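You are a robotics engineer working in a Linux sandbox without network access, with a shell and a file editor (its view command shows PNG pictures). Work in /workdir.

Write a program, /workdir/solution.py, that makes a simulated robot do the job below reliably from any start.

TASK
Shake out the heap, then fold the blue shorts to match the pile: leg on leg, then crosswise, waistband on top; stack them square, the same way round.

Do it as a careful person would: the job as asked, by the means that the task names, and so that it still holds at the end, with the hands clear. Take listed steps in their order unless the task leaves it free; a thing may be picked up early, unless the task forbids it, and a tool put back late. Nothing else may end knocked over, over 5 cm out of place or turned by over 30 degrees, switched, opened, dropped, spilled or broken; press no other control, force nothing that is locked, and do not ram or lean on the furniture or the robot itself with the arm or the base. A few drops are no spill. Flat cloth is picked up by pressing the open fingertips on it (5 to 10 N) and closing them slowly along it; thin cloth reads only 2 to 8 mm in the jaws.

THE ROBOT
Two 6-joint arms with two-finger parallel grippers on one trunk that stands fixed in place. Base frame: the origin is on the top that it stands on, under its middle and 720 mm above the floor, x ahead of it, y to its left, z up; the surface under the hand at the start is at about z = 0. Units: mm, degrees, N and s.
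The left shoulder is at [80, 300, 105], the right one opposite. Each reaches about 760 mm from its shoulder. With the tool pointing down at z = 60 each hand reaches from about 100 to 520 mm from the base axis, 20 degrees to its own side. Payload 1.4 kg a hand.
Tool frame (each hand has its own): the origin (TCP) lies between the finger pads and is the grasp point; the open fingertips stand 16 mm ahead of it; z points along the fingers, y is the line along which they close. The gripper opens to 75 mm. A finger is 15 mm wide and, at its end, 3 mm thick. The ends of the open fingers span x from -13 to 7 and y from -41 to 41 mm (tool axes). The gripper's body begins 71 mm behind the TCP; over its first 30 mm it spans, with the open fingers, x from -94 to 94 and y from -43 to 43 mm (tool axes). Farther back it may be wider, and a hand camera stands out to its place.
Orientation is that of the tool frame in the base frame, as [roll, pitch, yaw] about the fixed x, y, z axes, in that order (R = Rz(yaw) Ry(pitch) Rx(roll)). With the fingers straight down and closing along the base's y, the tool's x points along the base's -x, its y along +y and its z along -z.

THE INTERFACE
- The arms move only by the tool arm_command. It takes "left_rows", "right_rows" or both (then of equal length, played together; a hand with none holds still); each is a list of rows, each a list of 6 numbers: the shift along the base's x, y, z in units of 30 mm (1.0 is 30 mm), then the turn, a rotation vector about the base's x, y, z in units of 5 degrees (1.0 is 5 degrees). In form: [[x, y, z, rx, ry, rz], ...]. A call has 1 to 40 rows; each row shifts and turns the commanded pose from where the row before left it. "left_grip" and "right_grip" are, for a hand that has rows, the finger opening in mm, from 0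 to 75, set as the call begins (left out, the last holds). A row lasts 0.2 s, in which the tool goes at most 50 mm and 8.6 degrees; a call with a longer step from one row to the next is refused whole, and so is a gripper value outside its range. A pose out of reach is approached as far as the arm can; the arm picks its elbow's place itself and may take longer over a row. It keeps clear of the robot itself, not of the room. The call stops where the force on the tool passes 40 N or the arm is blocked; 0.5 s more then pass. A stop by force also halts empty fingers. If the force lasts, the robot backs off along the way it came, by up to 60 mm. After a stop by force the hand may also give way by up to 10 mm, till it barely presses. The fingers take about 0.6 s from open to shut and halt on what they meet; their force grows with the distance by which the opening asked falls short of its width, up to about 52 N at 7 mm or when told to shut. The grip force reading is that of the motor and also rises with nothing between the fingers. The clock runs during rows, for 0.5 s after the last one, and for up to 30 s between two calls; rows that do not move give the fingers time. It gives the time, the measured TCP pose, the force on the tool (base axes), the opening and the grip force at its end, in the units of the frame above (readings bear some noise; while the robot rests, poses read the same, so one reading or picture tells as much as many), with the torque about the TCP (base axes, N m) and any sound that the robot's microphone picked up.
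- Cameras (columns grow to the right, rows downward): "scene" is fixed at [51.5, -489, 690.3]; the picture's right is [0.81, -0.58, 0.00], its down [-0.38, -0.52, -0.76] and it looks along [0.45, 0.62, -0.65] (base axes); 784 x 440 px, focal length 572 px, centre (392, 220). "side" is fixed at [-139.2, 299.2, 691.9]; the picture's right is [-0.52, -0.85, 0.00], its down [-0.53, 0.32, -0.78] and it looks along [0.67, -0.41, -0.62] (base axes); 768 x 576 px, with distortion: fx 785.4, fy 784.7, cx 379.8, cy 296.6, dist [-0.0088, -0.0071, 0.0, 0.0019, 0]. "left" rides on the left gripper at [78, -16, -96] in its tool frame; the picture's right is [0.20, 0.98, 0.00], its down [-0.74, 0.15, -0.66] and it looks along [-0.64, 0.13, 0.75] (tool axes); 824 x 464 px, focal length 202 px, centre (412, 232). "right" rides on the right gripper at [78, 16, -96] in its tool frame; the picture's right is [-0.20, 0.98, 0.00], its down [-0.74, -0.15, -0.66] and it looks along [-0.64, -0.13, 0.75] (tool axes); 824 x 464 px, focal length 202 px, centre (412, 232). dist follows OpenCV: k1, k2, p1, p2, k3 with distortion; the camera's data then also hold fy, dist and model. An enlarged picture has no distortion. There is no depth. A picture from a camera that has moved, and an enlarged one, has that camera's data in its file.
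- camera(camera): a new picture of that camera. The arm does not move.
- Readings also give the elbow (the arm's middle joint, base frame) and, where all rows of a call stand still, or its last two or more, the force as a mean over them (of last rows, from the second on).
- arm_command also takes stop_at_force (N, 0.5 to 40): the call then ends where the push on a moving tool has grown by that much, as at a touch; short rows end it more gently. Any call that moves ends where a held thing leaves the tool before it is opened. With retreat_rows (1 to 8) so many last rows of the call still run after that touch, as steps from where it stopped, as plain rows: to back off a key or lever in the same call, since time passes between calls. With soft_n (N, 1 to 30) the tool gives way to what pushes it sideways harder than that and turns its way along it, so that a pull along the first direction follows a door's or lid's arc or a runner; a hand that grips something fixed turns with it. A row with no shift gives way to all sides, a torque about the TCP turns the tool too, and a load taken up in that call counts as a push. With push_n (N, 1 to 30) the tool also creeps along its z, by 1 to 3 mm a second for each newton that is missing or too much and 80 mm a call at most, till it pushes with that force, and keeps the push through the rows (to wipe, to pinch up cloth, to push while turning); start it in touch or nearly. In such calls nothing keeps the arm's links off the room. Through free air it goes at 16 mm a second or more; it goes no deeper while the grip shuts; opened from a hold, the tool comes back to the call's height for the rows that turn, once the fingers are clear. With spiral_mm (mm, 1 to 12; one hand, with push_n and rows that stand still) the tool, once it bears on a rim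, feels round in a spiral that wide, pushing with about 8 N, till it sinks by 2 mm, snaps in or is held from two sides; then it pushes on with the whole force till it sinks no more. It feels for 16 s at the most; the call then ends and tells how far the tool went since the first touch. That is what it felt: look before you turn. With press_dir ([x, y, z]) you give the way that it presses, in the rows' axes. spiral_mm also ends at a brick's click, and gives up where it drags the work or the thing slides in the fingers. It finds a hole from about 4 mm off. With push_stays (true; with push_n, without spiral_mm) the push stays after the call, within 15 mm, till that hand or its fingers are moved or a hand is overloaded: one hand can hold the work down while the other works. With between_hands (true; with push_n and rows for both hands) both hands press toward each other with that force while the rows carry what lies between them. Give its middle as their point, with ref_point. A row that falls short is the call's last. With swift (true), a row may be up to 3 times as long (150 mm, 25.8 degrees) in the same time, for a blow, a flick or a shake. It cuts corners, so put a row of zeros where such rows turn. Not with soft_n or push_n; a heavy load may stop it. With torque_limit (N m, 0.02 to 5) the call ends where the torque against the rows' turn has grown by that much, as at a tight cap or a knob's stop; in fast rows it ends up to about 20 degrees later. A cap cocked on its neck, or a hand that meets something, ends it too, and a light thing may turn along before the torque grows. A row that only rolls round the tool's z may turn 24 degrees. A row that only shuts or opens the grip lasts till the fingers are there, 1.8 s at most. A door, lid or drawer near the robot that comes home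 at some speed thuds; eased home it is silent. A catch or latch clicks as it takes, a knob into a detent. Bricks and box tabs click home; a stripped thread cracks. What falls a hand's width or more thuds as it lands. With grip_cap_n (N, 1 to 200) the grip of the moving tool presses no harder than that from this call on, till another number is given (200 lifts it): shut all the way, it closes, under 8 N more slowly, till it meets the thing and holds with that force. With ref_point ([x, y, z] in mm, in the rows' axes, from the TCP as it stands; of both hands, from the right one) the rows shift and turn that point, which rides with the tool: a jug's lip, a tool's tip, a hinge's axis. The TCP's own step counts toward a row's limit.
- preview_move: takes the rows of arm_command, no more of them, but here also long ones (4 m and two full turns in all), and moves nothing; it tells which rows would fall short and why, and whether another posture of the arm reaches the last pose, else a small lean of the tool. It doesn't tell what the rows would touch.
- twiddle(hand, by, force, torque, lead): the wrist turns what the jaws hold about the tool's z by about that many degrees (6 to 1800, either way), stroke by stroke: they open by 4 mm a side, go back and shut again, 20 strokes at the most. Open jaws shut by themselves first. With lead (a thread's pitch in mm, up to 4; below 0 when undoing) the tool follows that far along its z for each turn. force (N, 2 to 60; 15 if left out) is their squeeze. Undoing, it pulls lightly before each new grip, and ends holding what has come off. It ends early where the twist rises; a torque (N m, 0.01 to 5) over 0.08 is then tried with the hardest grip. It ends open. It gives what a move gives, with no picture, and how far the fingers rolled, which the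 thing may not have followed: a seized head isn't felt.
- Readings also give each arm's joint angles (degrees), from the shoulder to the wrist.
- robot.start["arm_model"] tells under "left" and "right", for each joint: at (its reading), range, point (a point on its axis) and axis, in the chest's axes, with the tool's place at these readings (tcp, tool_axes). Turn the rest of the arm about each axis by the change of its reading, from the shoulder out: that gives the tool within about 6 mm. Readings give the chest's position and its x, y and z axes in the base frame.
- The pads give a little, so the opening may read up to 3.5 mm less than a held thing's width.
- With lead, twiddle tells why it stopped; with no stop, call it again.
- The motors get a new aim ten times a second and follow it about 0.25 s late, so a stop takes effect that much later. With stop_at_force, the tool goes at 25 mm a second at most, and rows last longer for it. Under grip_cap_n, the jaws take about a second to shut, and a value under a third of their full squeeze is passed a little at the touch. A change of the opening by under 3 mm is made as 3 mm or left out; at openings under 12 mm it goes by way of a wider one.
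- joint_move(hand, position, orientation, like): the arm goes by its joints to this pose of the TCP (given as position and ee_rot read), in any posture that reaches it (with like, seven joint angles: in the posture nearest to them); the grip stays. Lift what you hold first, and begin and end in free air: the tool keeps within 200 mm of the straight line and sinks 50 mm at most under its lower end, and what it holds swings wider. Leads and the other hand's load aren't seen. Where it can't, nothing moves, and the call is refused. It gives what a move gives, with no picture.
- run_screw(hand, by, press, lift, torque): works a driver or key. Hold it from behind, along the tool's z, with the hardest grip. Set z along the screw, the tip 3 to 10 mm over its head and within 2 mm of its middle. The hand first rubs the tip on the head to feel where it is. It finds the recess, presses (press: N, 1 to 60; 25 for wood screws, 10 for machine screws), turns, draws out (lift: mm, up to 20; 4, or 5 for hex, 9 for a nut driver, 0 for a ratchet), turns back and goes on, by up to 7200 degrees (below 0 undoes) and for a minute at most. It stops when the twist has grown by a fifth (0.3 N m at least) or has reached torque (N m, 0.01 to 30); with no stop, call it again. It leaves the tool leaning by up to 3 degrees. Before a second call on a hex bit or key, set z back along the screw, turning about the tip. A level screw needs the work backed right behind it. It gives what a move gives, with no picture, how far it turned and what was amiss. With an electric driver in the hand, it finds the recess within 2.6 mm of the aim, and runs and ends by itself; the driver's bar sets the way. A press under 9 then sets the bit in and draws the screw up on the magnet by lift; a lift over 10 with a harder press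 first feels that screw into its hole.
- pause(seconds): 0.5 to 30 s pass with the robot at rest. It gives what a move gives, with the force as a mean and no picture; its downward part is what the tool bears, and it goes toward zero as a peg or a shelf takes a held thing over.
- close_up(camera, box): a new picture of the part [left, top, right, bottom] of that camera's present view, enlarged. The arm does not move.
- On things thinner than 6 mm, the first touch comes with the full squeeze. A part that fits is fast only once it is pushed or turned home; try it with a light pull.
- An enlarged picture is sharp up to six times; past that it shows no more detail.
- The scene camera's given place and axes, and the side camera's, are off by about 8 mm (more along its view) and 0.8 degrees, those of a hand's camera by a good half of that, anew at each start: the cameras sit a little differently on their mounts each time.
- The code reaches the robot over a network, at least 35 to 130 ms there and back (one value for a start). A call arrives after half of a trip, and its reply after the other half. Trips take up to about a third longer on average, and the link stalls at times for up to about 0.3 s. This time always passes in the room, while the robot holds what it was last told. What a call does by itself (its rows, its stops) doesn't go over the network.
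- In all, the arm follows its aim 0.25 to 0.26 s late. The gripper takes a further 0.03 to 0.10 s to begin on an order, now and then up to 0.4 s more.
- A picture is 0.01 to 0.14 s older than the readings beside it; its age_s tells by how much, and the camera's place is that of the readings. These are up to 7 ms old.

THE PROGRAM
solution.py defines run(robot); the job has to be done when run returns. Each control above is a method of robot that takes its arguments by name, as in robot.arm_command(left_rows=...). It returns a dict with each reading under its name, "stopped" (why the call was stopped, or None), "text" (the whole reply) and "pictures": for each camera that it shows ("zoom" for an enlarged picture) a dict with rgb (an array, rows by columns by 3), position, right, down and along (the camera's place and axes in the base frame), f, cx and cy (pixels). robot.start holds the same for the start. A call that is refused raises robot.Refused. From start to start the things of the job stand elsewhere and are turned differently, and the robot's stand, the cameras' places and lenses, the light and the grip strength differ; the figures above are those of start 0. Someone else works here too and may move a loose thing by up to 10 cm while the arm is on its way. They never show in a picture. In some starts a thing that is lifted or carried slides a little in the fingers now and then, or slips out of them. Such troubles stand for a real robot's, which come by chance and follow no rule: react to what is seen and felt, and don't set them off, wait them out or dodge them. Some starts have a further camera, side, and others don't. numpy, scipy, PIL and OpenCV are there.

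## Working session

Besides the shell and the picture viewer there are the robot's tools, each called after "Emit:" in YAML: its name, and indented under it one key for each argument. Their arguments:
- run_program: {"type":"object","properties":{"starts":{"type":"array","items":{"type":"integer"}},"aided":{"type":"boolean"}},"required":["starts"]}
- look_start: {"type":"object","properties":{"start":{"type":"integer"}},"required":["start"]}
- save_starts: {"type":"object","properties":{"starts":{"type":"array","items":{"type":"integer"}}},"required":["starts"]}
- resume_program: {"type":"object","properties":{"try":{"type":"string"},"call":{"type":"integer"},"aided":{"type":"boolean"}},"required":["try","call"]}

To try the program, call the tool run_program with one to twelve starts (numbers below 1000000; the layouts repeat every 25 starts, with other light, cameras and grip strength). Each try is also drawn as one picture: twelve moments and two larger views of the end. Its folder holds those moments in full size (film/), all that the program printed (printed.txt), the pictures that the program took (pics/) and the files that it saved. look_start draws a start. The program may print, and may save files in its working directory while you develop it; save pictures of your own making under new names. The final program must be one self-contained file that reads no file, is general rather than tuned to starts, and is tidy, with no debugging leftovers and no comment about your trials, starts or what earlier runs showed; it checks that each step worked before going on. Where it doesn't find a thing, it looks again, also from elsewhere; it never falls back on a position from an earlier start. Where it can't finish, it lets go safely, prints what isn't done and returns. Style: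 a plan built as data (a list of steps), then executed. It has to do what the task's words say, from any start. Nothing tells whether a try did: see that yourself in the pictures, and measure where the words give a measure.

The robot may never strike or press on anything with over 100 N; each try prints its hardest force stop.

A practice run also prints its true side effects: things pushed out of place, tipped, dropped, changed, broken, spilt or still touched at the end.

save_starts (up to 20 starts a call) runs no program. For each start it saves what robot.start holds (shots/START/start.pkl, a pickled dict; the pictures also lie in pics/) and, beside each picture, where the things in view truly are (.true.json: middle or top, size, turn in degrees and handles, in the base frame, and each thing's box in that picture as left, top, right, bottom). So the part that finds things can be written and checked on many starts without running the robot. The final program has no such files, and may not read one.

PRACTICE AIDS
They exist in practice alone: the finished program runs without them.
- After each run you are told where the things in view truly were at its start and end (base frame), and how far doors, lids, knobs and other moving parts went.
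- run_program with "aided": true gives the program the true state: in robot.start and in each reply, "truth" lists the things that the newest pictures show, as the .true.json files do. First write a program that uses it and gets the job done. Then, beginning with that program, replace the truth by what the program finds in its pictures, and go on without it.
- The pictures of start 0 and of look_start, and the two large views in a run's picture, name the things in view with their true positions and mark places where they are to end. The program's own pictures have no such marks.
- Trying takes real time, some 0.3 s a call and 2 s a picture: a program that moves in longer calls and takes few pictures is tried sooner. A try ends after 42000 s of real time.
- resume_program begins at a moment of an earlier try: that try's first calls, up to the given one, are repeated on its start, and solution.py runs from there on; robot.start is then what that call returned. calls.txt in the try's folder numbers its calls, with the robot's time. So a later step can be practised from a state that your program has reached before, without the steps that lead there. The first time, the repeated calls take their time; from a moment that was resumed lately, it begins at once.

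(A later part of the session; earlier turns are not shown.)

View /workdir/view/a.jpg

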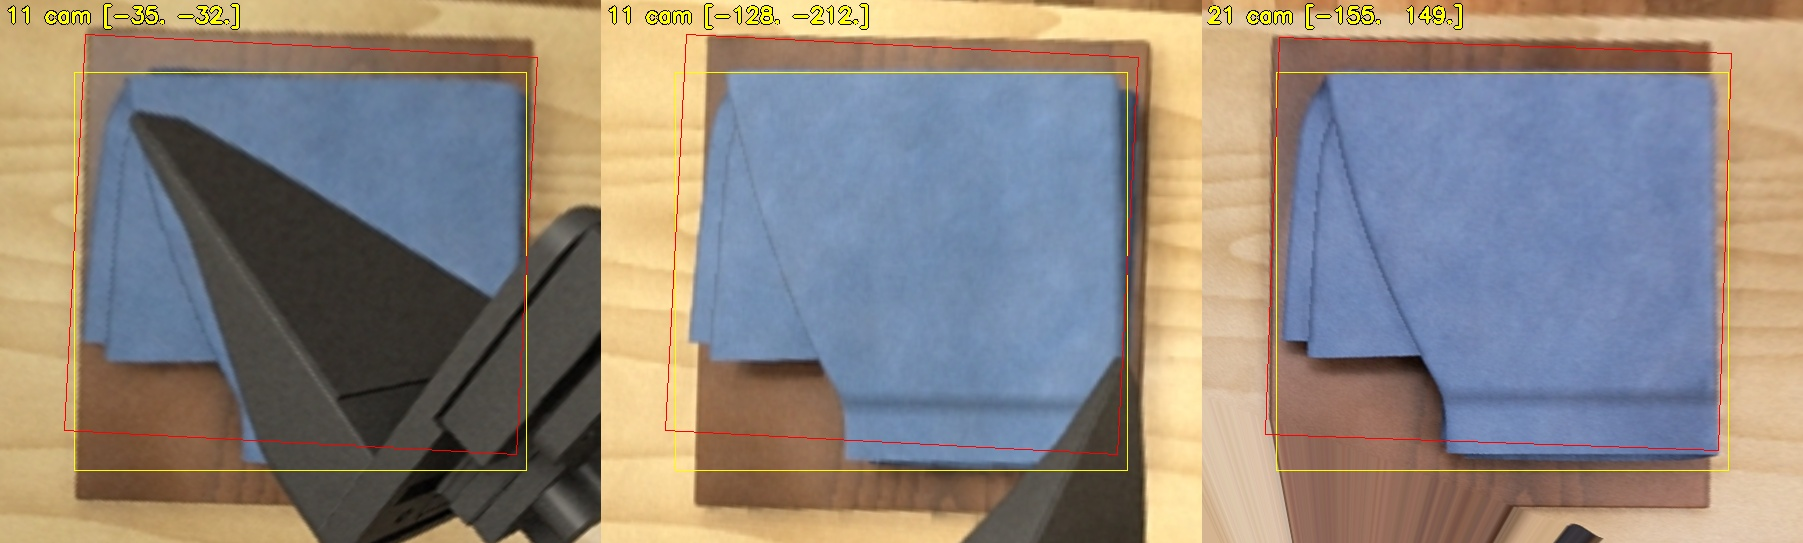

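```bash
cd /workdir && ls && ls src dev && cat solution.py
```

```text
dev
pics
runs
shots
solution.py
src
start0
view
dev:
__pycache__
cal1.py
cal2.py
core.py
data.py
exp.py
kin.py
looksearch.py
m.py
m2.py
mk.sh
mock.py
mock2.py
rig.py
sheet.py
spy.py
survey.py
survey2.py
t.py
tops.py
vis.py
vs.py

src:
a_head.py
b_arms.py
c_pics.py
d_cal.py
e_eyes.py
f_shapes.py
g_hands.py
import sys; sys.path.insert(0,'/workdir/dev')
from exp import *
STARTS=[25,9,10,23,4,6,5,20,11,1,7,21]
def run(robot):
    try: job(robot)
    except Trouble as t: log('TROUBLE',t); print(t)
def job(robot):
    k=STARTS.index(start_no()); e=Exp(robot); a,h=e.a,e.h; v=e.survey(); far,y0=e.far,e.y0; G=k%2; flat=k//2%2; iron=k%3==0
    tip,out,_=min(v.corners(),key=lambda c:norm(c[0]-e.oc()[3,:2])); e.draw(v,'heap',[tip])
    h.pinch(v,{1:Pinch(tip-8*out,heading(out)+90,45) if G else Pinch(tip-13*out,heading(out),50,0,-.3*out)})
    end=np.array([175,y0+50.]); back=along(40)
    def drag(yaw,first=False):
        top={1:Aim(np.array([400,y0+200,600.]),yaw)}; h.carry([moved({1:a.aim(1)},[-30,-30,150] if first else [60,50,200]),top],60)
        if first: h.shake(top,2,(50,0,-90)); a.travel(np.array([LOOKS[2][0],a.q[1]]))
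        h.carry([{1:Aim(at(end+d*back,z),yaw)} for d,z in[(430,480),(200,170),(0,25)]],60)
        v=e.look(2,[0]); oc=e.oc(); tip,out,_=min(v.corners(),key=lambda c:norm(c[0]-oc[2,:2])); bad=max(0,norm(tip-oc[2,:2])-20)+2*oc[2,2]+max(0,90-norm(oc[0]-oc[2]))
        e.draw(v,f'trail_G{G}_{yaw}_bad{bad:.0f}',[oc[2]],[oc[[0,0],:2]+[[0,5],[0,-5]]]); return bad,yaw,v,tip,out
    tries=[drag(y,i==0) for i,y in enumerate([[140,100,60],[-50,90,130]][G] if k<6 else [[60,140,100],[130,-50,90]][G])]
    best=min(tries,key=lambda t:t[0]); _,_,v,tip,out=tries[-1] if tries[-1][0]<max(30,best[0]+10) else drag(best[1]); oc=e.oc()[:,:2]
    if norm(tip-oc[2])>40: out=unit(oc[2]-oc[3]); tip=oc[2]+12*out
    h.pinch(v,{0:Pinch(tip-14*out,heading(out),45)})
    yI=y0+235; xI=min(far-35,80+np.sqrt(600**2-(yI+300)**2)); span=min(h.span()+40,385)
    top=h.both(np.array([400,yI,570]),span); h.carry([h.both(at(a.tips().mean(0),300),h.span()),top],60); h.shake(top,3,(50,0,-90)); log('span',h.span()); span=min(span,h.span()+12)
    way=[[620,470],[480,370],[330,190]]
    xb=245+.5*max(0,xI-430); z=470-(xI-xb); bk=(z-(xb-160))/2
    if flat: way+=[[230,70],[150,20]]; h.carry([h.both(np.array([x,yI,z]),span) for x,z in way],45); e.e.take('scene'); way=[[190,130]]
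    else: way=[[620,470],[480,370],[380,280]]
    way+=[[xb,z],[xb+bk,z-bk],[160,14]]; log('way',xI,way)
    h.carry([h.both(np.array([x,yI,z]),span) for x,z in way],45); waist=Frame(np.array([160,yI]),0); h.release()
    def features(v):
        line=waist.local(v.outline); M=waist.place([np.median(line[(abs(line[:,1])<30)&(line[:,0]<70),0]),0]); return M,inner_hem_corners(v,waist)
    v=e.look(); M,(Il,Ir)=features(v); e.draw(v,f'spread{flat}',[M,waist.place(Il),waist.place(Ir)]); log('I',Il,Ir); ax=along(0)
    if v.area<120000: return
    if norm(Il-Ir)>40:
        h.pinch(v,{0:Pinch(waist.place(Il+[-16,12]),-20,45)}); h.carry([{0:replace(a.aim(0),point=at(waist.place(Ir+[-16,8]),15))}]); h.release()
        v=e.look(); M,I2=features(v); Il=Ir; e.draw(v,'paired',[M,*waist.place(I2)])
    M[1]=e.oc()[4,1]; h.pinch(v,{0:Pinch(M+16*ax,0,40,-90),1:Pinch(waist.place((Il+Ir)/2+[-20,0]),0,min(75,60+norm(Il-Ir)),-90)})
    t=a.tips(); m=t.mean(0); ang=heading(t[0]-t[1])%360; yM=y0+265
    top=h.both(np.array([390,yM,390]),455); h.carry([h.both(np.array([370,m[1],200]),h.span()+50,ang-25),h.both(np.array([380,yM,330]),420,120),top],50); h.shake(top,2,(30,0,-60)); log('span',h.span()); span=min(455,h.span()+15)
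    for c in('scene','left','right'): e.e.take(c)
    F=Frame(np.array([np.clip(far-320,220,250),y0+235]),12); way=[[390,300],[390,150],[90,100]] if iron else [[370,300],[195,180],[65,60]]
    h.carry([h.both(at(F.place([x,0]),z),span,102,(.6,.1)) for x,z in way+[[0,16]]],45); h.release([(-35,-7,8),(-35,-7,70)],25)
    v=e.look(); f,iou=fit(v,HALVED,[-78]); log('halved',f,iou); P=f.local(v.points); row=P[abs(P[:,0]-268)<10,1]; lo,hi=row.min(),row.max()
    ends=f.place([[268,hi-18],[268,lo+15]]); e.draw(v,f'half{iou*100:.0f}_i{iron:d}',ends,[f.place(HALVED)])
    op=[40,50][k//2%2]; h.pinch(v,{i:Pinch(ends[i],f.angle+90-10*(i==0),op,90) for i in(0,1)}); log('span',h.span(),hi-lo-33); span=hi-lo-33; L=268-op/2
    s0=max(-10,200-e.pile.origin[0])
    stop=lambda s,z:h.both(at(e.pile.place([s,15+span/2]),z),span,e.pile.angle+90)
    h.carry([h.both(at(ends.mean(0),300),span,f.angle+100),h.both(np.array([300,y0,L+100]),span,e.pile.angle+70),stop(s0-10,L+80)],45)
    for c in('scene','left','right'): e.e.take(c)
    h.carry([stop(s0,L+45),stop(L-45,95),stop(L,62)],30); a.settle((0,1),4,1)
    for c in('left','right'): e.e.take(c)
    h.release([at(along(e.pile.angle)*40,5),at(along(e.pile.angle)*40,70)],35)
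    pics=e.e.look(LOOKS[2]); g=Grid(e.pile.place([136,145]),(255,270),1.5,e.pile.angle); v=View(g,[e.e.enlarged(pics[1],g.raised(50)[::20,::20].reshape(-1,3))],50); e.draw(v,'end',[],[e.pile.place(FOLDED)]); e.e.take('scene')
```

```bash
cd /workdir && cat src/a_head.py src/b_arms.py src/g_hands.py
```

```text
"""Shake out a heap of shorts, fold them like those on the pile and stack them there.

Lengths are in mm and angles in degrees, in the robot's base frame. Hands are numbered:
0 is the left one and 1 the right one.
"""
import itertools
import re
from dataclasses import dataclass, replace

import cv2
import numpy as np
from scipy.spatial.distance import cdist
from scipy.spatial.transform import Rotation

HANDS = ("left", "right")
UP = np.array([0.0, 0.0, 1.0])


class Trouble(Exception):
    """A step did not work."""


def unit(v):
    v = np.asarray(v, float)
    return v / np.maximum(np.linalg.norm(v, axis=-1, keepdims=True), 1e-9)


def norm(v):
    return np.linalg.norm(v, axis=-1)


def wrap(angle):
    return (angle + 180) % 360 - 180


def heading(v):
    return np.degrees(np.arctan2(v[..., 1], v[..., 0]))


def along(angle):
    return np.stack([np.cos(np.radians(angle)), np.sin(np.radians(angle))], -1)


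def at(point, z):
    return np.array([point[0], point[1], z], float)


def spin(axis, angle):
    """Rotation matrices about the x (0), y (1) or z (2) axis."""
    c, s = np.cos(np.radians(angle)), np.sin(np.radians(angle))
    i, j = (axis + 1) % 3, (axis + 2) % 3
    turn = np.zeros(np.shape(angle) + (3, 3))
    turn[..., axis, axis] = 1
    turn[..., i, i] = turn[..., j, j] = c
    turn[..., j, i], turn[..., i, j] = s, -s
    return turn


# ---------------------------------------------------------------------------- the arms' geometry

BASES = np.array([[60.0, 300.0, 105.0], [60.0, -300.0, 105.0]])
JOINT_LOW = np.array([-145.0, -84.0, 30.0, -20.0, -55.0, -115.0])
JOINT_HIGH = np.array([145.0, 114.0, 170.0, 85.0, 55.0, 115.0])
JOINT_SPRING = np.radians([80.0, 80.0, 80.0, 10.0, 10.0, 10.0]) * 1000  # N mm a degree
FINGERTIP = 16.0
PARKED = np.array([[30, -10, 80, 80, 0, 0], [-30, -10, 80, 80, 0, 0]], float)
# Balls that wrap an arm: twelve along its links, then those of the hand in tool axes.
HAND_BALLS = np.array([[[-40, 30, -75], [-40, -30, -75], [-25, 30, -35], [-25, -30, -35],
                        [0, 30, 5], [0, -30, 5], [25, -8 * side, -90], [78, -16 * side, -96],
                        [-75, 0, -90]] for side in (1, -1)], float)
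BALL_RADII = np.array([45, 45, 35, 35, 55, 50, 42, 35, 40, 35, 38, 35,
                       35, 35, 20, 20, 10, 10, 12, 22, 20], float)
OFF_THE_TABLE = [4, 8, 9, 12, 13, 19, 20]


def skeleton(q):
    """Fingertip places, tool axes and ball centres for joint angles of shape (..., 2, 6)."""
    axes = spin(2, q[..., 0])
    shoulder = BASES + 20 * axes[..., 0]
    elbow = shoulder + 264 * (axes @ spin(1, q[..., 1]))[..., 2]
    wrist = elbow + 252.25 * (axes @ spin(1, q[..., 1] + q[..., 2] - 13.76))[..., 2]
    axes = axes @ spin(1, q[..., 1:4].sum(-1))
    knuckle = wrist + 74 * axes[..., 2]
    motor = knuckle - 50 * axes[..., 0]
    axes = axes @ spin(0, q[..., 4]) @ spin(2, q[..., 5])
    tcp = knuckle + 166.2 * axes[..., 2] + 43.95 * axes[..., 0]
    links = [0 * tcp + BASES - 70 * UP]
    links += [shoulder + (elbow - shoulder) * t for t in (0, 1 / 3, 2 / 3)]
    links += [elbow + (wrist - elbow) * t for t in (0, 0.25, 0.5, 0.75, 1)]
    links += [knuckle, motor, knuckle + 50 * axes[..., 2]]
    hand = tcp[..., None, :] + HAND_BALLS @ np.swapaxes(axes, -1, -2)
    return tcp + FINGERTIP * axes[..., 2], axes, np.concatenate([np.stack(links, -2), hand], -2)


def facing(axes):
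    """The way a hand faces, away from its camera, once it is swung to point straight down."""
    return np.degrees(np.arctan2(-axes[..., 1, 0] - axes[..., 0, 1],
                                 axes[..., 1, 1] - axes[..., 0, 0]))


@dataclass
class Aim:
    """A place for the fingertips, and how the hand should stand there as far as it can."""
    point: np.ndarray
    yaw: float             # the way it faces; the jaws close across that
    level: float = 0.0     # 1 where both fingertips have to be equally high
    lean: tuple = (0, 0)   # the level part of the way that the fingers point


class Planner:
    """Finds joint angles for both arms that keep clear of the robot, the table and the pile."""

    def __init__(self):
        self.bumps = []  # (middle, radius, height) of what stands on the table

    def misfit(self, q, aims, near):
        """What is wrong with postures (n, 2, 6): the faults, and what is only less good."""
        tips, axes, balls = skeleton(q)
        apart = norm(balls[:, 0, 3:, None] - balls[:, 1, None, 3:])
        apart -= BALL_RADII[3:, None] + BALL_RADII[3:]
        own = norm(balls[:, :, 9:, None] - balls[:, :, None, :4])
        own -= BALL_RADII[9:, None] + BALL_RADII[:4]
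        pole = norm(balls[..., :2]) - BALL_RADII
        out = ((balls[:, :, 9] - BASES)[..., :2] * along(q[..., 0])).sum(-1)
        body = balls[:, :, OFF_THE_TABLE]
        height = body[..., 2] - BALL_RADII[OFF_THE_TABLE]
        for middle, radius, top in self.bumps:
            height = height - top * np.clip((radius + 60 - norm(body[..., :2] - middle)) / 60, 0, 1)
        hinges = [3 * (JOINT_LOW - q), 3 * (q - JOINT_HIGH), 0.3 * (38 - apart.min(1)),
                  0.3 * (38 - apart.min(2)), 0.3 * (38 - own.min(3)), 0.3 * (90 - pole),
                  75 - out, 0.5 * (16 - height)]
        faults = [np.maximum(h, 0).reshape(len(q), -1) for h in hinges]
        wishes = []
        for h in (0, 1):
            aim = aims.get(h)
            wishes.append((q[:, h] - near[h]) * (0.01 if aim else 0.1))
            if aim:
                faults += [tips[:, h] - aim.point, 40 * aim.level * axes[:, h, 2:, 1]]
                wishes += [2.5 * (axes[:, h, :, 2] - unit(at(aim.lean, -1))), q[:, h, 4:5] / 50,
                           (1.2 + 2 * aim.level) * (along(facing(axes[:, h])) - along(aim.yaw))]
        return np.hstack(faults), np.hstack(wishes)

    def solve(self, q, aims, near=None, rounds=8):
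        """The best posture for the aims, from q on; a hand with no aim stays at near."""
        near = q if near is None else near
        probes = np.vstack([np.zeros(12), 0.02 * np.eye(12)]).reshape(13, 2, 6)
        for _ in range(rounds):
            r = np.hstack(self.misfit(q + probes, aims, near))
            slope = (r[1:] - r[0]) / 0.02
            steps = [np.linalg.solve(slope @ slope.T + d * np.eye(12), -slope @ r[0])
                     for d in (0.001, 0.005, 0.03, 0.3, 5.0)]
            trials = q + np.reshape(steps, (-1, 2, 6))
            mend = np.linalg.solve(slope @ slope.T + 0.3 * np.eye(12), slope)
            mended = trials - (np.hstack(self.misfit(trials, aims, near)) @ mend.T).reshape(-1, 2, 6)
            trials = np.concatenate([trials, mended, [q]])
            costs = (np.hstack(self.misfit(trials, aims, near)) ** 2).sum(1)
            q = trials[costs.argmin()]
            if costs[-1] - costs.min() < 0.003:
                break
        return q

    def cost(self, q, aims):
        faults, wishes = self.misfit(q[None], aims, q)
        return (faults ** 2).sum(), (wishes ** 2).sum()

    def afresh(self, q, aims, tilt=0.0):
        """Like solve, but from where each aimed hand would stand alone, tilted outward so far."""
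        guess = q.copy()
        for h, aim in aims.items():
            out, alone = aim.point[:2] - BASES[h, :2], PARKED.copy()
            far = np.clip(norm(out), 200, 600)
            roll = np.clip(wrap(heading(out) - aim.yaw), -110, 110)
            alone[h] = [heading(out), far / 6 - 25, 130 - far / 7, 70, 0, roll]
            lean = np.add(aim.lean, np.tan(np.radians(tilt)) * unit(out))
            guess[h] = self.solve(alone, {h: replace(aim, lean=lean)})[h]
        return self.solve(guess, aims, rounds=25)


# ---------------------------------------------------------------------------- moving the arms

def eased(length, step):
    """Fractions of a way, one for each row, that start and end gently."""
    count = int(np.ceil(1.3 * length / step)) + 1
    t = np.arange(1, count + 1) / count
    return 0.4 * t + 0.6 * t * t * (3 - 2 * t)


class Arms:
    """Plays joint paths as rows, and makes up for the give in the joints."""

    def __init__(self, robot):
        self.robot, self.reading, self.planner = robot, robot.start, Planner()
        self.q = self.measured()      # where the arms are meant to be
        self.bias = np.zeros((2, 6))  # what is added to that in the commands

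    def measured(self):
        angles = np.array([self.reading[name + "_joint angles"] for name in HANDS])
        angles = np.delete(angles, 2, axis=1) - [0, 0, 0, 0, 90, 0]
        return angles * [[-1, 1, 1, 1, -1, -1], [1, 1, 1, 1, 1, 1]]

    def tips(self):
        return skeleton(self.measured())[0]

    def holds(self, h):
        return 0.8 < self.reading[HANDS[h] + "_grip_width"] < 40

    def strain(self):
        return max(norm(self.reading[name + "_wrist_force"]) for name in HANDS)

    def aim(self, h):
        tips, axes, _ = skeleton(self.q)
        return Aim(tips[h], facing(axes[h]))

    @staticmethod
    def rows(path):
        tips, axes, _ = skeleton(np.array(path))
        shifts = np.diff(tips - FINGERTIP * axes[..., 2], axis=0)
        turns = Rotation.from_matrix((axes[1:] @ np.swapaxes(axes[:-1], -1, -2)).reshape(-1, 3, 3))
        return np.dstack([shifts / 30, turns.as_rotvec(degrees=True).reshape(-1, 2, 3) / 5])

    @staticmethod
    def size(rows):
        """How long rows are, 1 being the longest plain row."""
        return np.maximum(norm(rows[..., :3]) / 1.63, norm(rows[..., 3:]) / 1.68).max(-1)

    def play(self, path, grips=None, bias=None, swift=False, **options):
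        """Goes through the postures, one a row, while the bias fades to the one given."""
        bias = self.bias if bias is None else bias
        sent = [self.q + self.bias]
        for i, q in enumerate(path):
            q, last = q + self.bias + (bias - self.bias) * (i + 1) / len(path), sent[-1]
            parts = int(self.size(self.rows([last, q]))[0] / (2.7 if swift else 0.9)) + 1
            sent += [last + (q - last) * (k + 1) / parts for k in range(parts)]
        self.q, self.bias, stops = path[-1], bias, 0
        while len(sent) > 1:
            rows = self.rows(sent[:41])
            call = {name + "_rows": rows[:, h].tolist() for h, name in enumerate(HANDS)}
            call.update({HANDS[h] + "_grip": width for h, width in (grips or {}).items()})
            if self.size(rows).max() > 1:
                call["swift"] = True
            self.reading = self.robot.arm_command(**call, **options)
            short = [int(n) for n in re.findall(r"row (\d+)", self.reading["text"])]
            sent = sent[max(1, min(short, default=len(rows))):]
            if self.reading["stopped"]:
                stops += 1
                if stops > 2 or "blocked" not in self.reading["stopped"] or self.strain() > 15:
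                    self.q, self.bias = self.measured(), np.zeros((2, 6))
                    raise Trouble(f"the arms were stopped ({self.reading['stopped']})")
                # An arm that only trailed too far behind is led on from where it has got to.
                sent = [*np.linspace(self.measured(), sent[0], 5), *sent[1:]]

    def wait(self, rows=1, grips=None, **options):
        self.play([self.q] * rows, grips, **options)

    def travel(self, goal, grips=None, clear=130):
        """Takes empty hands to a posture, keeping the fingertips high on the way."""
        start = self.q
        fine = [start + (goal - start) * t for t in np.linspace(0, 1, 21)]
        ends = skeleton(np.array([start, goal]))[0]
        path = []
        for t in eased(self.size(self.rows(fine)).sum(), 2.0)[:-1]:
            q = start + (goal - start) * t
            tips, axes, _ = skeleton(q)
            least = np.minimum(clear, (ends[..., 2] + 1.5 * norm((tips - ends)[..., :2])).min(0))
            aims = {h: Aim(at(tips[h], least[h]), facing(axes[h]), lean=axes[h, :2, 2])
                    for h in (0, 1) if tips[h, 2] < least[h] - 1}
            path.append(self.planner.solve(q, aims))
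        self.play(path + [goal], grips, np.zeros((2, 6)), swift=True)

    def route(self, stops, step, q=None):
        """Postures that take the fingertips straight from stop to stop, each {hand: Aim}."""
        q = near = self.q if q is None else q
        tips, axes, _ = skeleton(q)
        hands = list(stops[0])
        first = {h: replace(stops[0][h], point=tips[h], yaw=facing(axes[h])) for h in hands}
        table = np.array([[np.r_[s[h].point, s[h].yaw, s[h].level, s[h].lean] for h in hands]
                          for s in [first] + stops])
        table[..., 3] = np.unwrap(table[..., 3], period=360, axis=0)
        legs = np.diff(table, axis=0)
        marks = np.r_[0, np.cumsum((norm(legs[..., :3]) + abs(legs[..., 3])).max(1) + 1e-6)]
        path = []
        for mark in eased(marks[-1], step) * marks[-1]:
            row = np.apply_along_axis(lambda v: np.interp(mark, marks, v), 0, table)
            aims = {h: Aim(v[:3], v[3], v[4] ** 4, v[5:]) for h, v in zip(hands, row)}
            near = np.array([q[h] if h in aims else near[h] for h in (0, 1)])
            q = self.planner.solve(q, aims, near)
            path.append(q)
        return path

    def carry(self, stops, step=40, grips=None, keep_bias=False):
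        bias = self.bias.copy()
        if not keep_bias:
            bias[list(stops[0])] = 0
        self.play(self.route(stops, step), grips, bias, swift=step > 40)

    def settle(self, hands, within=2.5, tries=3):
        """Leads the commands on until the hands have got to where they are meant to be."""
        for _ in range(tries):
            lag = self.q - self.measured()
            off = norm(self.tips() - skeleton(self.q)[0]) + abs(lag[:, 3:5]).max(1)
            late = [h for h in hands if off[h] > within + 1]
            if not late:
                return
            bias = self.bias.copy()
            bias[late] = np.clip(bias + lag, -6, 6)[late]
            self.play([self.q], bias=bias)

    def press(self, aims, force):
        """Sets the fingertips down, leading each joint on by what gives a push straight down."""
        path = self.route([aims], 15)
        nudged = path[-1] + np.eye(6)[:, None, :] * 0.1
        rise = (skeleton(nudged)[0] - skeleton(path[-1])[0])[..., 2].T / np.radians(0.1)
        bias = self.bias.copy()
        bias[list(aims)] -= (force * rise / JOINT_SPRING)[list(aims)]
        self.play(path + path[-1:], bias=bias)


# ---------------------------------------------------------------------------- handling cloth

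@dataclass
class Pinch:
    point: np.ndarray
    ridge: float           # heading of the ridge that the jaws are to raise
    opening: float = 50.0
    turn: float = 0.0      # by how much the hand will turn afterwards
    lean: tuple = (0, 0)


def moved(aims, shift):
    return {h: replace(aim, point=aim.point + shift) for h, aim in aims.items()}


class Hands:
    """Pinches, carries, shakes and lets go of cloth."""

    def __init__(self, arms, eyes):
        self.arms, self.eyes, self.planner = arms, eyes, arms.planner
        self.held = set()
        self.twist = {}  # each hand's yaw against the line from the right hand to the left one

    def stance(self, pinches):
        """The cost, the posture and the aims of the best way to make these pinches."""
        kept = {h: self.arms.aim(h) for h in self.held - set(pinches)}
        rest = np.array([self.arms.q[h] if h in kept else PARKED[h] for h in (0, 1)])
        ways = []
        for tilt, *flips in itertools.product((0, 35), *[(0, 180)] * len(pinches)):
            aims = {h: Aim(at(p.point, 0), wrap(p.ridge + flip), 1, p.lean)
                    for (h, p), flip in zip(pinches.items(), flips)}
            q = self.planner.solve(self.planner.afresh(rest, aims, tilt), {**aims, **kept}, rest)
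            faults, wishes = self.planner.cost(q, aims)
            rolls = sum(((q[h, 5] - p.turn / 2) / 60) ** 2 for h, p in pinches.items())
            ways.append((5 * faults + wishes + rolls, q, aims, kept))
        return min(ways, key=lambda way: way[0])

    def pinch(self, view, pinches, flat=True):
        arms = self.arms
        cost, q, aims, kept = self.stance(pinches)
        log("pinch", round(cost, 1), q.round().tolist(), {h: (a.point.round(), round(a.yaw), round(facing(skeleton(q)[1][h]))) for h, a in aims.items()})
        if cost > 150:
            raise Trouble("the cloth is out of reach")
        arms.travel(self.planner.solve(q, {**kept, **moved(aims, 55 * UP)}),
                    {h: p.opening for h, p in pinches.items()})
        arms.settle(aims, 6, 1)
        for h, p in pinches.items():
            shift, misfit = self.eyes.shift(h, view, p.point)
            log("shift", h, shift, round(float(misfit), 3))
            if flat:
                aims[h].point = at(p.point + shift, 0)
        arms.carry([{**kept, **moved(aims, 25 * UP)}], 25, keep_bias=True)
        arms.settle(aims, 3, 2)
        arms.press(aims, 6)
        log("pressed", {h: arms.tips()[h] - aims[h].point for h in aims})
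        arms.wait(1, dict.fromkeys(aims, 0), grip_cap_n=50)
        for h in aims: self.eyes.take(HANDS[h])
        self.held |= set(aims)
        self.carry([{**kept, **moved(aims, 50 * UP)}], 30)
        tips = arms.tips()
        self.twist = {h: arms.aim(h).yaw - heading(tips[0] - tips[1]) for h in (0, 1)}

    def check(self):
        for h in self.held:
            if not self.arms.holds(h):
                raise Trouble(f"the {HANDS[h]} hand holds no cloth")

    def carry(self, stops, step=40):
        self.arms.carry(stops, step)
        self.check()

    def span(self):
        return norm(np.subtract(*self.arms.tips()))

    def both(self, middle, span, angle=90.0, lean=(0, 0)):
        """Aims for both hands, the left one lying at that heading from the right one."""
        half = at(along(angle) * span / 2, 0)
        return {h: Aim(middle + side * half, self.twist[h] + angle, lean=lean)
                for h, side in enumerate((1, -1))}

    def shake(self, aims, times, stroke):
        top = self.arms.q
        low = self.planner.solve(top, moved(aims, stroke), rounds=15)
        self.arms.play([low, low, top, top] * times, swift=True)
        self.check()

    def release(self, way=((0, 0, 70),), opening=45):
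        aims, self.held = {h: self.arms.aim(h) for h in self.held}, set()
        if aims:
            self.arms.wait(1, dict.fromkeys(aims, opening))
            self.arms.carry([moved(aims, shift) for shift in way], keep_bias=True)
```

```bash
cd /workdir && cat src/c_pics.py src/d_cal.py src/e_eyes.py src/f_shapes.py
```

```text
# ---------------------------------------------------------------------------- pictures

def blueness(rgb):
    rgb = rgb.astype(np.float32) + 8
    return np.log(2 * rgb[..., 2] / (rgb[..., 0] + rgb[..., 1]))


def disc(radius):
    size = 2 * int(round(radius)) + 1
    return cv2.getStructuringElement(cv2.MORPH_ELLIPSE, (size, size))


def grown(mask, radius):
    """A mask grown by so many cells, or shrunk if they are fewer than none."""
    change = cv2.dilate if radius > 0 else cv2.erode
    return change(mask.astype(np.uint8), disc(abs(radius))) > 0


class Grid:
    """Square cells on the table around a middle; rows run along the heading given."""

    def __init__(self, middle, half, cell, angle=0.0):
        self.middle, self.cell = np.asarray(middle, float)[:2], cell
        self.axes = np.array([along(angle), along(angle + 90)])
        self.half = (np.ones(2) * half / cell).astype(int)
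        self.shape = tuple(2 * self.half + 1)
        self.points = self.place(np.stack(np.indices(self.shape), -1))

    def place(self, cells):
        return self.middle + (cells - self.half) * self.cell @ self.axes

    def cells(self, points):
        return (np.asarray(points)[..., :2] - self.middle) @ self.axes.T / self.cell + self.half

    def raised(self, z):
        return np.dstack([self.points, np.zeros(self.shape) + z])

    def read(self, layer, points):
        cells = np.clip(np.rint(self.cells(points)).astype(int), 0, 2 * self.half)
        return layer[cells[..., 0], cells[..., 1]]

    def outline(self, mask):
        """Points 2 mm apart, anticlockwise round the largest patch."""
        found, _ = cv2.findContours(mask.astype(np.uint8), cv2.RETR_EXTERNAL, cv2.CHAIN_APPROX_NONE)
        line = self.place(max(found, key=cv2.contourArea)[:, 0, ::-1])
        line = (np.roll(line, 1, 0) + 2 * line + np.roll(line, -1, 0)) / 4
        way = np.r_[0, np.cumsum(norm(np.diff(line, axis=0)))]
        return np.stack([np.interp(np.arange(0, way[-1], 2), way, v) for v in line.T], 1)


class Picture:
    """A picture with its camera's place, axes (as columns) and lens."""

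    def __init__(self, data, name, q):
        self.name, self.rgb = name, np.ascontiguousarray(data["rgb"], np.uint8)
        self.place = np.array(data["position"], float)
        self.axes = np.array([data["right"], data["down"], data["along"]], float).T
        self.focus = np.array([data["f"], data.get("fy", data["f"])], float)
        self.centre = np.array([data["cx"], data["cy"]], float)
        blue, red = blueness(self.rgb[::4, ::4]).ravel(), self.rgb[::4, ::4, 0].ravel()
        warm = blue <= max(-0.12, blue.min())
        wood = warm & (red >= np.percentile(red[warm], 75))
        self.wood_blue, self.wood_red = np.median(blue[wood]), np.median(red[wood])
        # How far its place may be wrong: shifts along these axes, and turns about the pivot.
        self.pivot, self.play, self.doubt = self.place, self.axes, [5, 5, 9, 0.5, 0.5, 0.5]
        self.clear = np.ones(self.rgb.shape[:2], np.uint8)  # 0 where an arm is in the way
        for hand, axes, balls in zip(HANDS, *skeleton(q)[1:]):
            if hand == name:
                self.pivot, self.play, self.doubt = balls[9], axes, [3.5, 3.5, 3.5, 1.3, 1.3, 4]
            for ball in balls[:4 if hand == name else 9]:
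                depth = (ball - self.place) @ self.axes[:, 2]
                if depth > 80:
                    middle = tuple(int(v) for v in self.pixels(ball))
                    cv2.circle(self.clear, middle, int(self.focus[0] * 55 / depth), 0, -1)

    def pixels(self, points):
        seen = (points - self.place) @ self.axes
        return self.centre + self.focus * seen[..., :2] / np.maximum(seen[..., 2:], 1e-2)

    def rays(self, pixels):
        """Directions in the camera's own axes."""
        flat = (pixels - self.centre) / self.focus
        return unit(np.concatenate([flat, np.ones_like(flat[..., :1])], -1))

    def sample(self, points):
        """The colours in which points appear, and which of them are in view."""
        uv = self.pixels(points).astype(np.float32)
        inside = cv2.remap(self.clear, uv, None, cv2.INTER_NEAREST) > 0
        return cv2.remap(self.rgb, uv, None, cv2.INTER_LINEAR, None, cv2.BORDER_REPLICATE), inside

    def sort(self, points):
        """1 where points appear on blue cloth, -1 where on wood, 0 where hidden or unseen."""
        rgb, inside = self.sample(points)
        rgb = cv2.GaussianBlur(rgb, (0, 0), 0.7)
        blue = blueness(rgb) - self.wood_blue
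        cloth = grown(grown(blue > 0.43, -1), 2) & (blue > 0.3)
        wood = grown((blue < 0.15) & (rgb[..., 0] > 0.42 * self.wood_red), 1) & ~cloth
        return (1.0 * cloth - wood).astype(np.float32) * inside


def blurred(layer, cells):
    return cv2.GaussianBlur(layer.astype(np.float32), (0, 0), cells)


class View:
    """Cloth at one height, as from above: it is where no picture shows wood."""

    def __init__(self, grid, pictures, z=3.0, barred=False):
        self.grid, self.pictures, self.z = grid, pictures, z
        votes = np.array([picture.sort(grid.raised(z)) for picture in pictures])
        self.sorts = np.where(votes.min(0) < 0, -1, votes.max(0)).astype(np.float32)
        blue = grown(grown((self.sorts > 0) & ~np.array(barred), -2), 2)
        count, labels, stats, _ = cv2.connectedComponentsWithStats(blue.astype(np.uint8))
        if count < 2 or stats[1:, 4].max() * grid.cell ** 2 < 8000:
            raise Trouble("no blue cloth is in view")
        self.cloth = grown(labels == 1 + stats[1:, 4].argmax(), 2) & (self.sorts > 0)
        self.points = grid.points[self.cloth]
        self.area = len(self.points) * grid.cell ** 2
        self.outline = grid.outline(self.cloth)

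    def corners(self):
        """Tip, outward direction and angle of each corner of the outline."""
        line = self.outline
        before, after = (unit(np.roll(line, k, 0) - line) for k in (11, -11))
        angles = (heading(before) - heading(after)) % 360
        sharpest = np.min([np.roll(angles, k) for k in range(-9, 10)], 0)
        free = self.grid.read(grown(self.sorts < 0, 5), line)
        return [(line[i], along(heading(after[i]) + angles[i] / 2 + 180), angles[i])
                for i in np.flatnonzero((angles <= sharpest) & (angles < 135) & free)]

    def creases(self, points):
        """How strongly the cloth's colour changes at these points, as at an edge or a fold."""
        low, high = points.reshape(-1, 2).min(0), points.reshape(-1, 2).max(0)
        fine = Grid((low + high) / 2, (high - low) / 2 + 10, 1.0)
        layers = []
        for picture in self.pictures:
            rgb, seen = picture.sample(fine.raised(self.z))
            shade = blurred(np.log(rgb[..., 1:].sum(-1) + 10), 1)
            change = cv2.morphologyEx(shade, cv2.MORPH_GRADIENT, disc(2))
            layers.append(change * grown(seen, -4))
        return fine.read(np.max(layers, 0), points)


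# ---------------------------------------------------------------------------- truing the cameras

GRIPPER_OUTLINE = np.array([[345, 180], [480, 180], [625, 300], [560, 464], [265, 464], [200, 300]])


class Landmarks:
    """Features of a picture: as marks on the table top, and as directions into the room."""

    TABLE = Grid((250, -150), (550, 750), 2.0).raised(0)
    AROUND, ABOVE = np.meshgrid(np.arange(-180, 180, 0.25), np.radians(np.arange(-55, 35, 0.25)))
    ROOM = 1e6 * np.dstack([along(AROUND), np.tan(ABOVE)])

    def __init__(self, picture):
        self.picture, self.place, self.axes = picture, picture.place, picture.axes
        self.grey = cv2.GaussianBlur(np.log(picture.rgb @ np.float32([0.5, 0.3, 0.2]) + 20),
                                     (0, 0), 0.7)
        self.free = np.full(self.grey.shape, 255, np.uint8)
        if picture.name in HANDS:
            cv2.fillPoly(self.free, [GRIPPER_OUTLINE], 0)
        self.kinds = [self.find(self.TABLE), self.find(self.ROOM)]

    def find(self, points):
        uv = self.picture.pixels(points).astype(np.float32)
        free = cv2.erode(cv2.remap(self.free, uv, None, cv2.INTER_NEAREST), np.ones((15, 15)))
        x, y, width, height = cv2.boundingRect(free)
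        if min(width, height) < 30:
            return None
        uv, free = uv[y:y + height, x:x + width], free[y:y + height, x:x + width]
        flat = cv2.remap(self.grey, uv, None, cv2.INTER_LINEAR, None, cv2.BORDER_REPLICATE)
        flat -= cv2.GaussianBlur(flat, (0, 0), 12)
        flat /= np.sqrt(cv2.GaussianBlur(flat * flat, (0, 0), 12)) + 0.02
        flat = np.clip(128 + 60 * flat, 0, 255).astype(np.uint8)
        sift = cv2.SIFT_create(1200, contrastThreshold=0.02, edgeThreshold=12)
        keys = list({key.pt: key for key in sift.detect(flat, free)}.values())
        if len(keys) < 10:
            return None
        for key in keys:
            key.angle = 0
        keys, looks = sift.compute(flat, keys)
        spots = np.float32([key.pt for key in keys])
        rays = self.picture.rays(cv2.remap(uv, spots[None], None, cv2.INTER_LINEAR)[0])
        return spots + np.float32([x, y]), unit(np.sqrt(looks)).astype(np.float32), rays

    def shared(self, other, kind):
        """Pairs of rays, one of each camera, that go to the same feature."""
        a, b = self.kinds[kind], other.kinds[kind]
        if a is None or b is None:
            return np.zeros((0, 2, 3))
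        unlike = 2 - 2 * a[1] @ b[1].T
        unlike[cdist(a[0], b[0]) > (75, 100)[kind]] = 0.9
        match, (best, second) = unlike.argmin(1), np.partition(unlike, 1, axis=1)[:, :2].T
        good = (unlike.argmin(0)[match] == np.arange(len(match))) & (best < 0.6 * second)
        good = np.flatnonzero(good & (best < 0.2))
        good = good[np.argsort(best[good])[:80]]
        return np.stack([a[2][good], b[2][match[good]]], 1)


def true_up(loose, fixed=()):
    """Moves the cameras of the loose pictures a little, so that all pictures agree."""
    marks = [*loose, *fixed]
    pairs = [(i, j) for i in range(len(loose)) for j in range(i + 1, len(marks))]
    ties = []
    for kind in (0, 1):
        rays = [marks[i].shared(marks[j], kind) for i, j in pairs]
        ties.append((np.repeat(pairs, [len(r) for r in rays], axis=0), np.concatenate(rays)))
    pivots, plays, doubts = (np.array([getattr(m.picture, part) for m in marks])
                             for part in ("pivot", "play", "doubt"))
    levers = np.array([m.place for m in loose] + [m.picture.place for m in fixed]) - pivots
    read_axes = np.array([m.axes for m in loose] + [m.picture.axes for m in fixed])

    def cameras(x):
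        moves = (np.r_[x, np.zeros(6 * len(fixed))].reshape(-1, 6) * doubts).reshape(-1, 2, 3)
        shifts, turns = np.einsum("nij,nkj->kni", plays, moves)
        turns = Rotation.from_rotvec(turns, degrees=True)
        return pivots + shifts + turns.apply(levers), turns.as_matrix() @ read_axes

    def gaps(x):
        places, axes = cameras(x)
        (eye, ray), (far_eye, far_ray) = [
            (places[who], np.einsum("nkij,nkj->nki", axes[who], rays)) for who, rays in ties]
        depth = -eye[..., 2] / np.minimum(ray[..., 2], -0.05)
        hits = (eye + ray * depth[..., None])[..., :2]
        planes = np.cross(far_eye[:, :1] - far_eye[:, 1:], far_ray)
        skew = (planes[:, 0] * far_ray[:, 1]).sum(1) / (norm(planes).mean(1) + 10)
        return np.vstack([(hits[:, 0] - hits[:, 1]) / (0.003 * norm(depth))[:, None],
                          np.outer(skew / 0.002, [1, 0])])

    x = np.zeros(6 * len(loose))
    for scale in (40, 30, 20, 15, 10, 7, 5, 3, 3, 2, 2, 1.5):
        gap = gaps(x)
        weight = 1 / (1 + (gap ** 2).sum(1, keepdims=True) / scale ** 2)
        slope = np.array([((gaps(x + 1e-3 * e) - gap) * weight).ravel() / 1e-3
                          for e in np.eye(len(x))])
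        x -= np.linalg.solve(slope @ slope.T + np.eye(len(x)), slope @ (gap * weight).ravel() + x)
    for mark, place, axes in zip(loose, *cameras(x)):
        mark.picture.place, mark.picture.axes = place, axes
    return [[int((norm(g) < 1.5)[(who == i).any(1)].sum()) for i in range(len(loose))] for g, (who, _) in zip(np.split(gaps(x), [len(ties[0][0])]), ties)]


# ---------------------------------------------------------------------------- looking

# Postures from which the hands' cameras look down on the table; the first sees its middle best.
LOOKS = np.array([[[-24, -21, 53, 83, -4, -87], [-26, 5, 61, 82, -54, 93]],
                  [[26, 5, 61, 82, 54, -93], [24, -21, 53, 83, 4, 87]],
                  [[66, -17, 90, 83, 36, -108], [-70, -10, 80, 83, -36, 105]]], float)


class Eyes:
    """Takes pictures, and brings them all into one frame."""

    def __init__(self, robot, arms):
        self.robot, self.arms, self.marks = robot, arms, []

    def take(self, name):
        data = self.robot.camera(camera=name)["pictures"][name]
        return Picture(data, name, self.arms.measured())

    def enlarged(self, picture, points):
        """A sharper picture of these points, from a camera that has not moved since."""
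        uv, size = picture.pixels(points), np.array(picture.rgb.shape[1::-1])
        low = np.clip(uv.min(0) - 15, 0, size - 60)
        high = np.clip(uv.max(0) + 15, low + 60, size)
        data = self.robot.close_up(camera=picture.name, box=[int(v) for v in (*low, *high)])
        large = Picture(data["pictures"]["zoom"], picture.name, self.arms.measured())
        large.place, large.axes, large.wood_blue = picture.place, picture.axes, picture.wood_blue
        return large

    def pose(self, looks, hands):
        goal = self.arms.q.copy()
        goal[list(hands)] = looks[list(hands)]
        self.arms.travel(goal, dict.fromkeys(hands, 75))
        self.arms.wait()
        return [Landmarks(self.take(HANDS[h])) for h in hands]

    def survey(self):
        self.marks = [mark for looks in LOOKS[::-1] for mark in self.pose(looks, (0, 1))]
        self.marks.append(Landmarks(self.take("scene")))
        true_up(self.marks)
        return [mark.picture for mark in self.marks[:-1]]

    def look(self, looks, hands=(0, 1)):
        marks = self.pose(looks, hands)
        true_up(marks, self.marks)
        return [mark.picture for mark in marks]

    def shift(self, h, view, point):
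        """Where a hand close above a point of a view sees it, less that point; and the misfit."""
        patch, field = Grid(point, 70, 2.0), Grid(point, 100, 2.0)
        weight = np.exp(-norm(patch.points - point) ** 2 / (2 * 35 ** 2))
        before = view.grid.read(view.sorts, patch.points) * weight / weight.sum()
        now = self.take(HANDS[h]).sort(field.raised(view.z))
        unlike = sum(cv2.matchTemplate(np.float32((now == -sort) + 0.05 * (now == 0)),
                                       np.float32(np.maximum(sort * before, 0)), cv2.TM_CCORR)
                     for sort in (1, -1))
        shifts = Grid((0, 0), 30, 2.0).points
        best = np.unravel_index((unlike + 2e-5 * norm(shifts) ** 2).argmin(), unlike.shape)
        return shifts[best], unlike[best]


# ---------------------------------------------------------------------------- the shorts' shapes

# Outlines from the middle of the waistband: along the centre fold, then to the left of it.
HALVED = np.array([[0, 0], [290, 0], [470, 40], [470, 285], [275, 268], [45, 192], [0, 190]])
FOLDED = np.array([[0, 0], [268, 0], [268, 266], [70, 286], [70, 205], [45, 192], [0, 190]])


@dataclass
class Frame:
    origin: np.ndarray
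    angle: float

    def place(self, local):
        return self.origin + np.asarray(local) @ along(self.angle + np.array([0, 90]))

    def local(self, points):
        return (points[..., :2] - self.origin) @ along(self.angle + np.array([0, 90])).T


def filled(grid, polygon):
    cells = np.rint(grid.cells(polygon)[:, ::-1] * 16).astype(np.int32)
    return cv2.fillPoly(np.zeros(grid.shape, np.uint8), [cells], 1, shift=4) > 0


def fit(view, shape, angles=range(0, 360, 30)):
    """The frame that lays a shape on the cloth of a view, and the share that they overlap."""
    moments = cv2.moments(np.float32(shape))
    middle = np.array([moments["m10"], moments["m01"]]) / moments["m00"]
    sides = np.roll(shape, -1, 0) - shape
    normals, fits = along(heading(sides) - 90), []
    for angle in angles:
        frame = Frame(view.points.mean(0) - Frame(0, angle).place(middle), angle)
        for scale in (60, 40, 30, 20, 15, 10, 7, 5, 5, 5):
            line = frame.local(view.outline[::3])
            t = np.clip(((line[:, None] - shape) * sides).sum(-1) / norm(sides) ** 2, 0, 1)
            gaps = norm(line[:, None] - shape - t[..., None] * sides)
            normal, weight = normals[gaps.argmin(1)], 1 / (1 + (gaps.min(1) / scale) ** 2)
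            off = ((line - shape[gaps.argmin(1)]) * normal).sum(1)
            slope = np.c_[normal, line[:, 0] * normal[:, 1] - line[:, 1] * normal[:, 0]]
            step = np.linalg.lstsq(slope * weight[:, None], off * weight, rcond=None)[0]
            frame = Frame(frame.place(step[:2]), wrap(frame.angle + np.degrees(step[2])))
        mask = filled(view.grid, frame.place(shape))
        fits.append((frame, (mask & view.cloth).sum() / (mask | view.cloth).sum()))
    return max(fits, key=lambda pair: pair[1])


def other_waist_corner(view, grip):
    """The corner at the end of the taut waistband that trails from a grip."""
    line, found = view.outline, []
    for tip, outward, angle in view.corners():
        length = norm(at(tip, 15) - grip)
        chord = grip[:2] + np.linspace(0.4, 0.95, 12)[:, None] * (tip - grip[:2])
        bend = cdist(chord, line).min(1).mean()
        if 270 < length < 410 and bend < 25:
            found.append((abs(length - 360) / 3 + bend + angle / 6, tip, outward))
    if not found:
        raise Trouble("the waistband does not trail from the hand")
    return min(found, key=lambda corner: corner[0])[1:]


def inner_hem_corners(view, frame):
    """The left and the right leg's corner at the gap between them, in a frame along the legs."""
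    line = frame.local(view.outline)
    hull = cv2.convexHull(np.float32(line))
    depth = np.array([cv2.pointPolygonTest(hull, tuple(p), True) for p in line])
    hems = (line[:, 0] > 100) & (abs(line[:, 1]) < 80)
    if not hems.any():
        raise Trouble("the legs do not lie out")
    if depth[hems].max() > 70:
        line = np.roll(line, -(depth * hems).argmax(), 0)
        left, right = line[:120], line[-120:]
        return left[(left @ [1, -0.8]).argmax()], right[(right @ [1, 0.8]).argmax()]
    ends = line[hems]
    ways = np.arange(10, 80, 2)[:, None, None] * along(np.arange(156, 205, 2))
    seams = view.creases(frame.place(ends[:, None, None] + ways))
    clearness = np.percentile(seams, 35, axis=1).max(1) / (1 + (ends[:, 1] / 40) ** 2)
    return (ends[clearness.argmax()],) * 2
```

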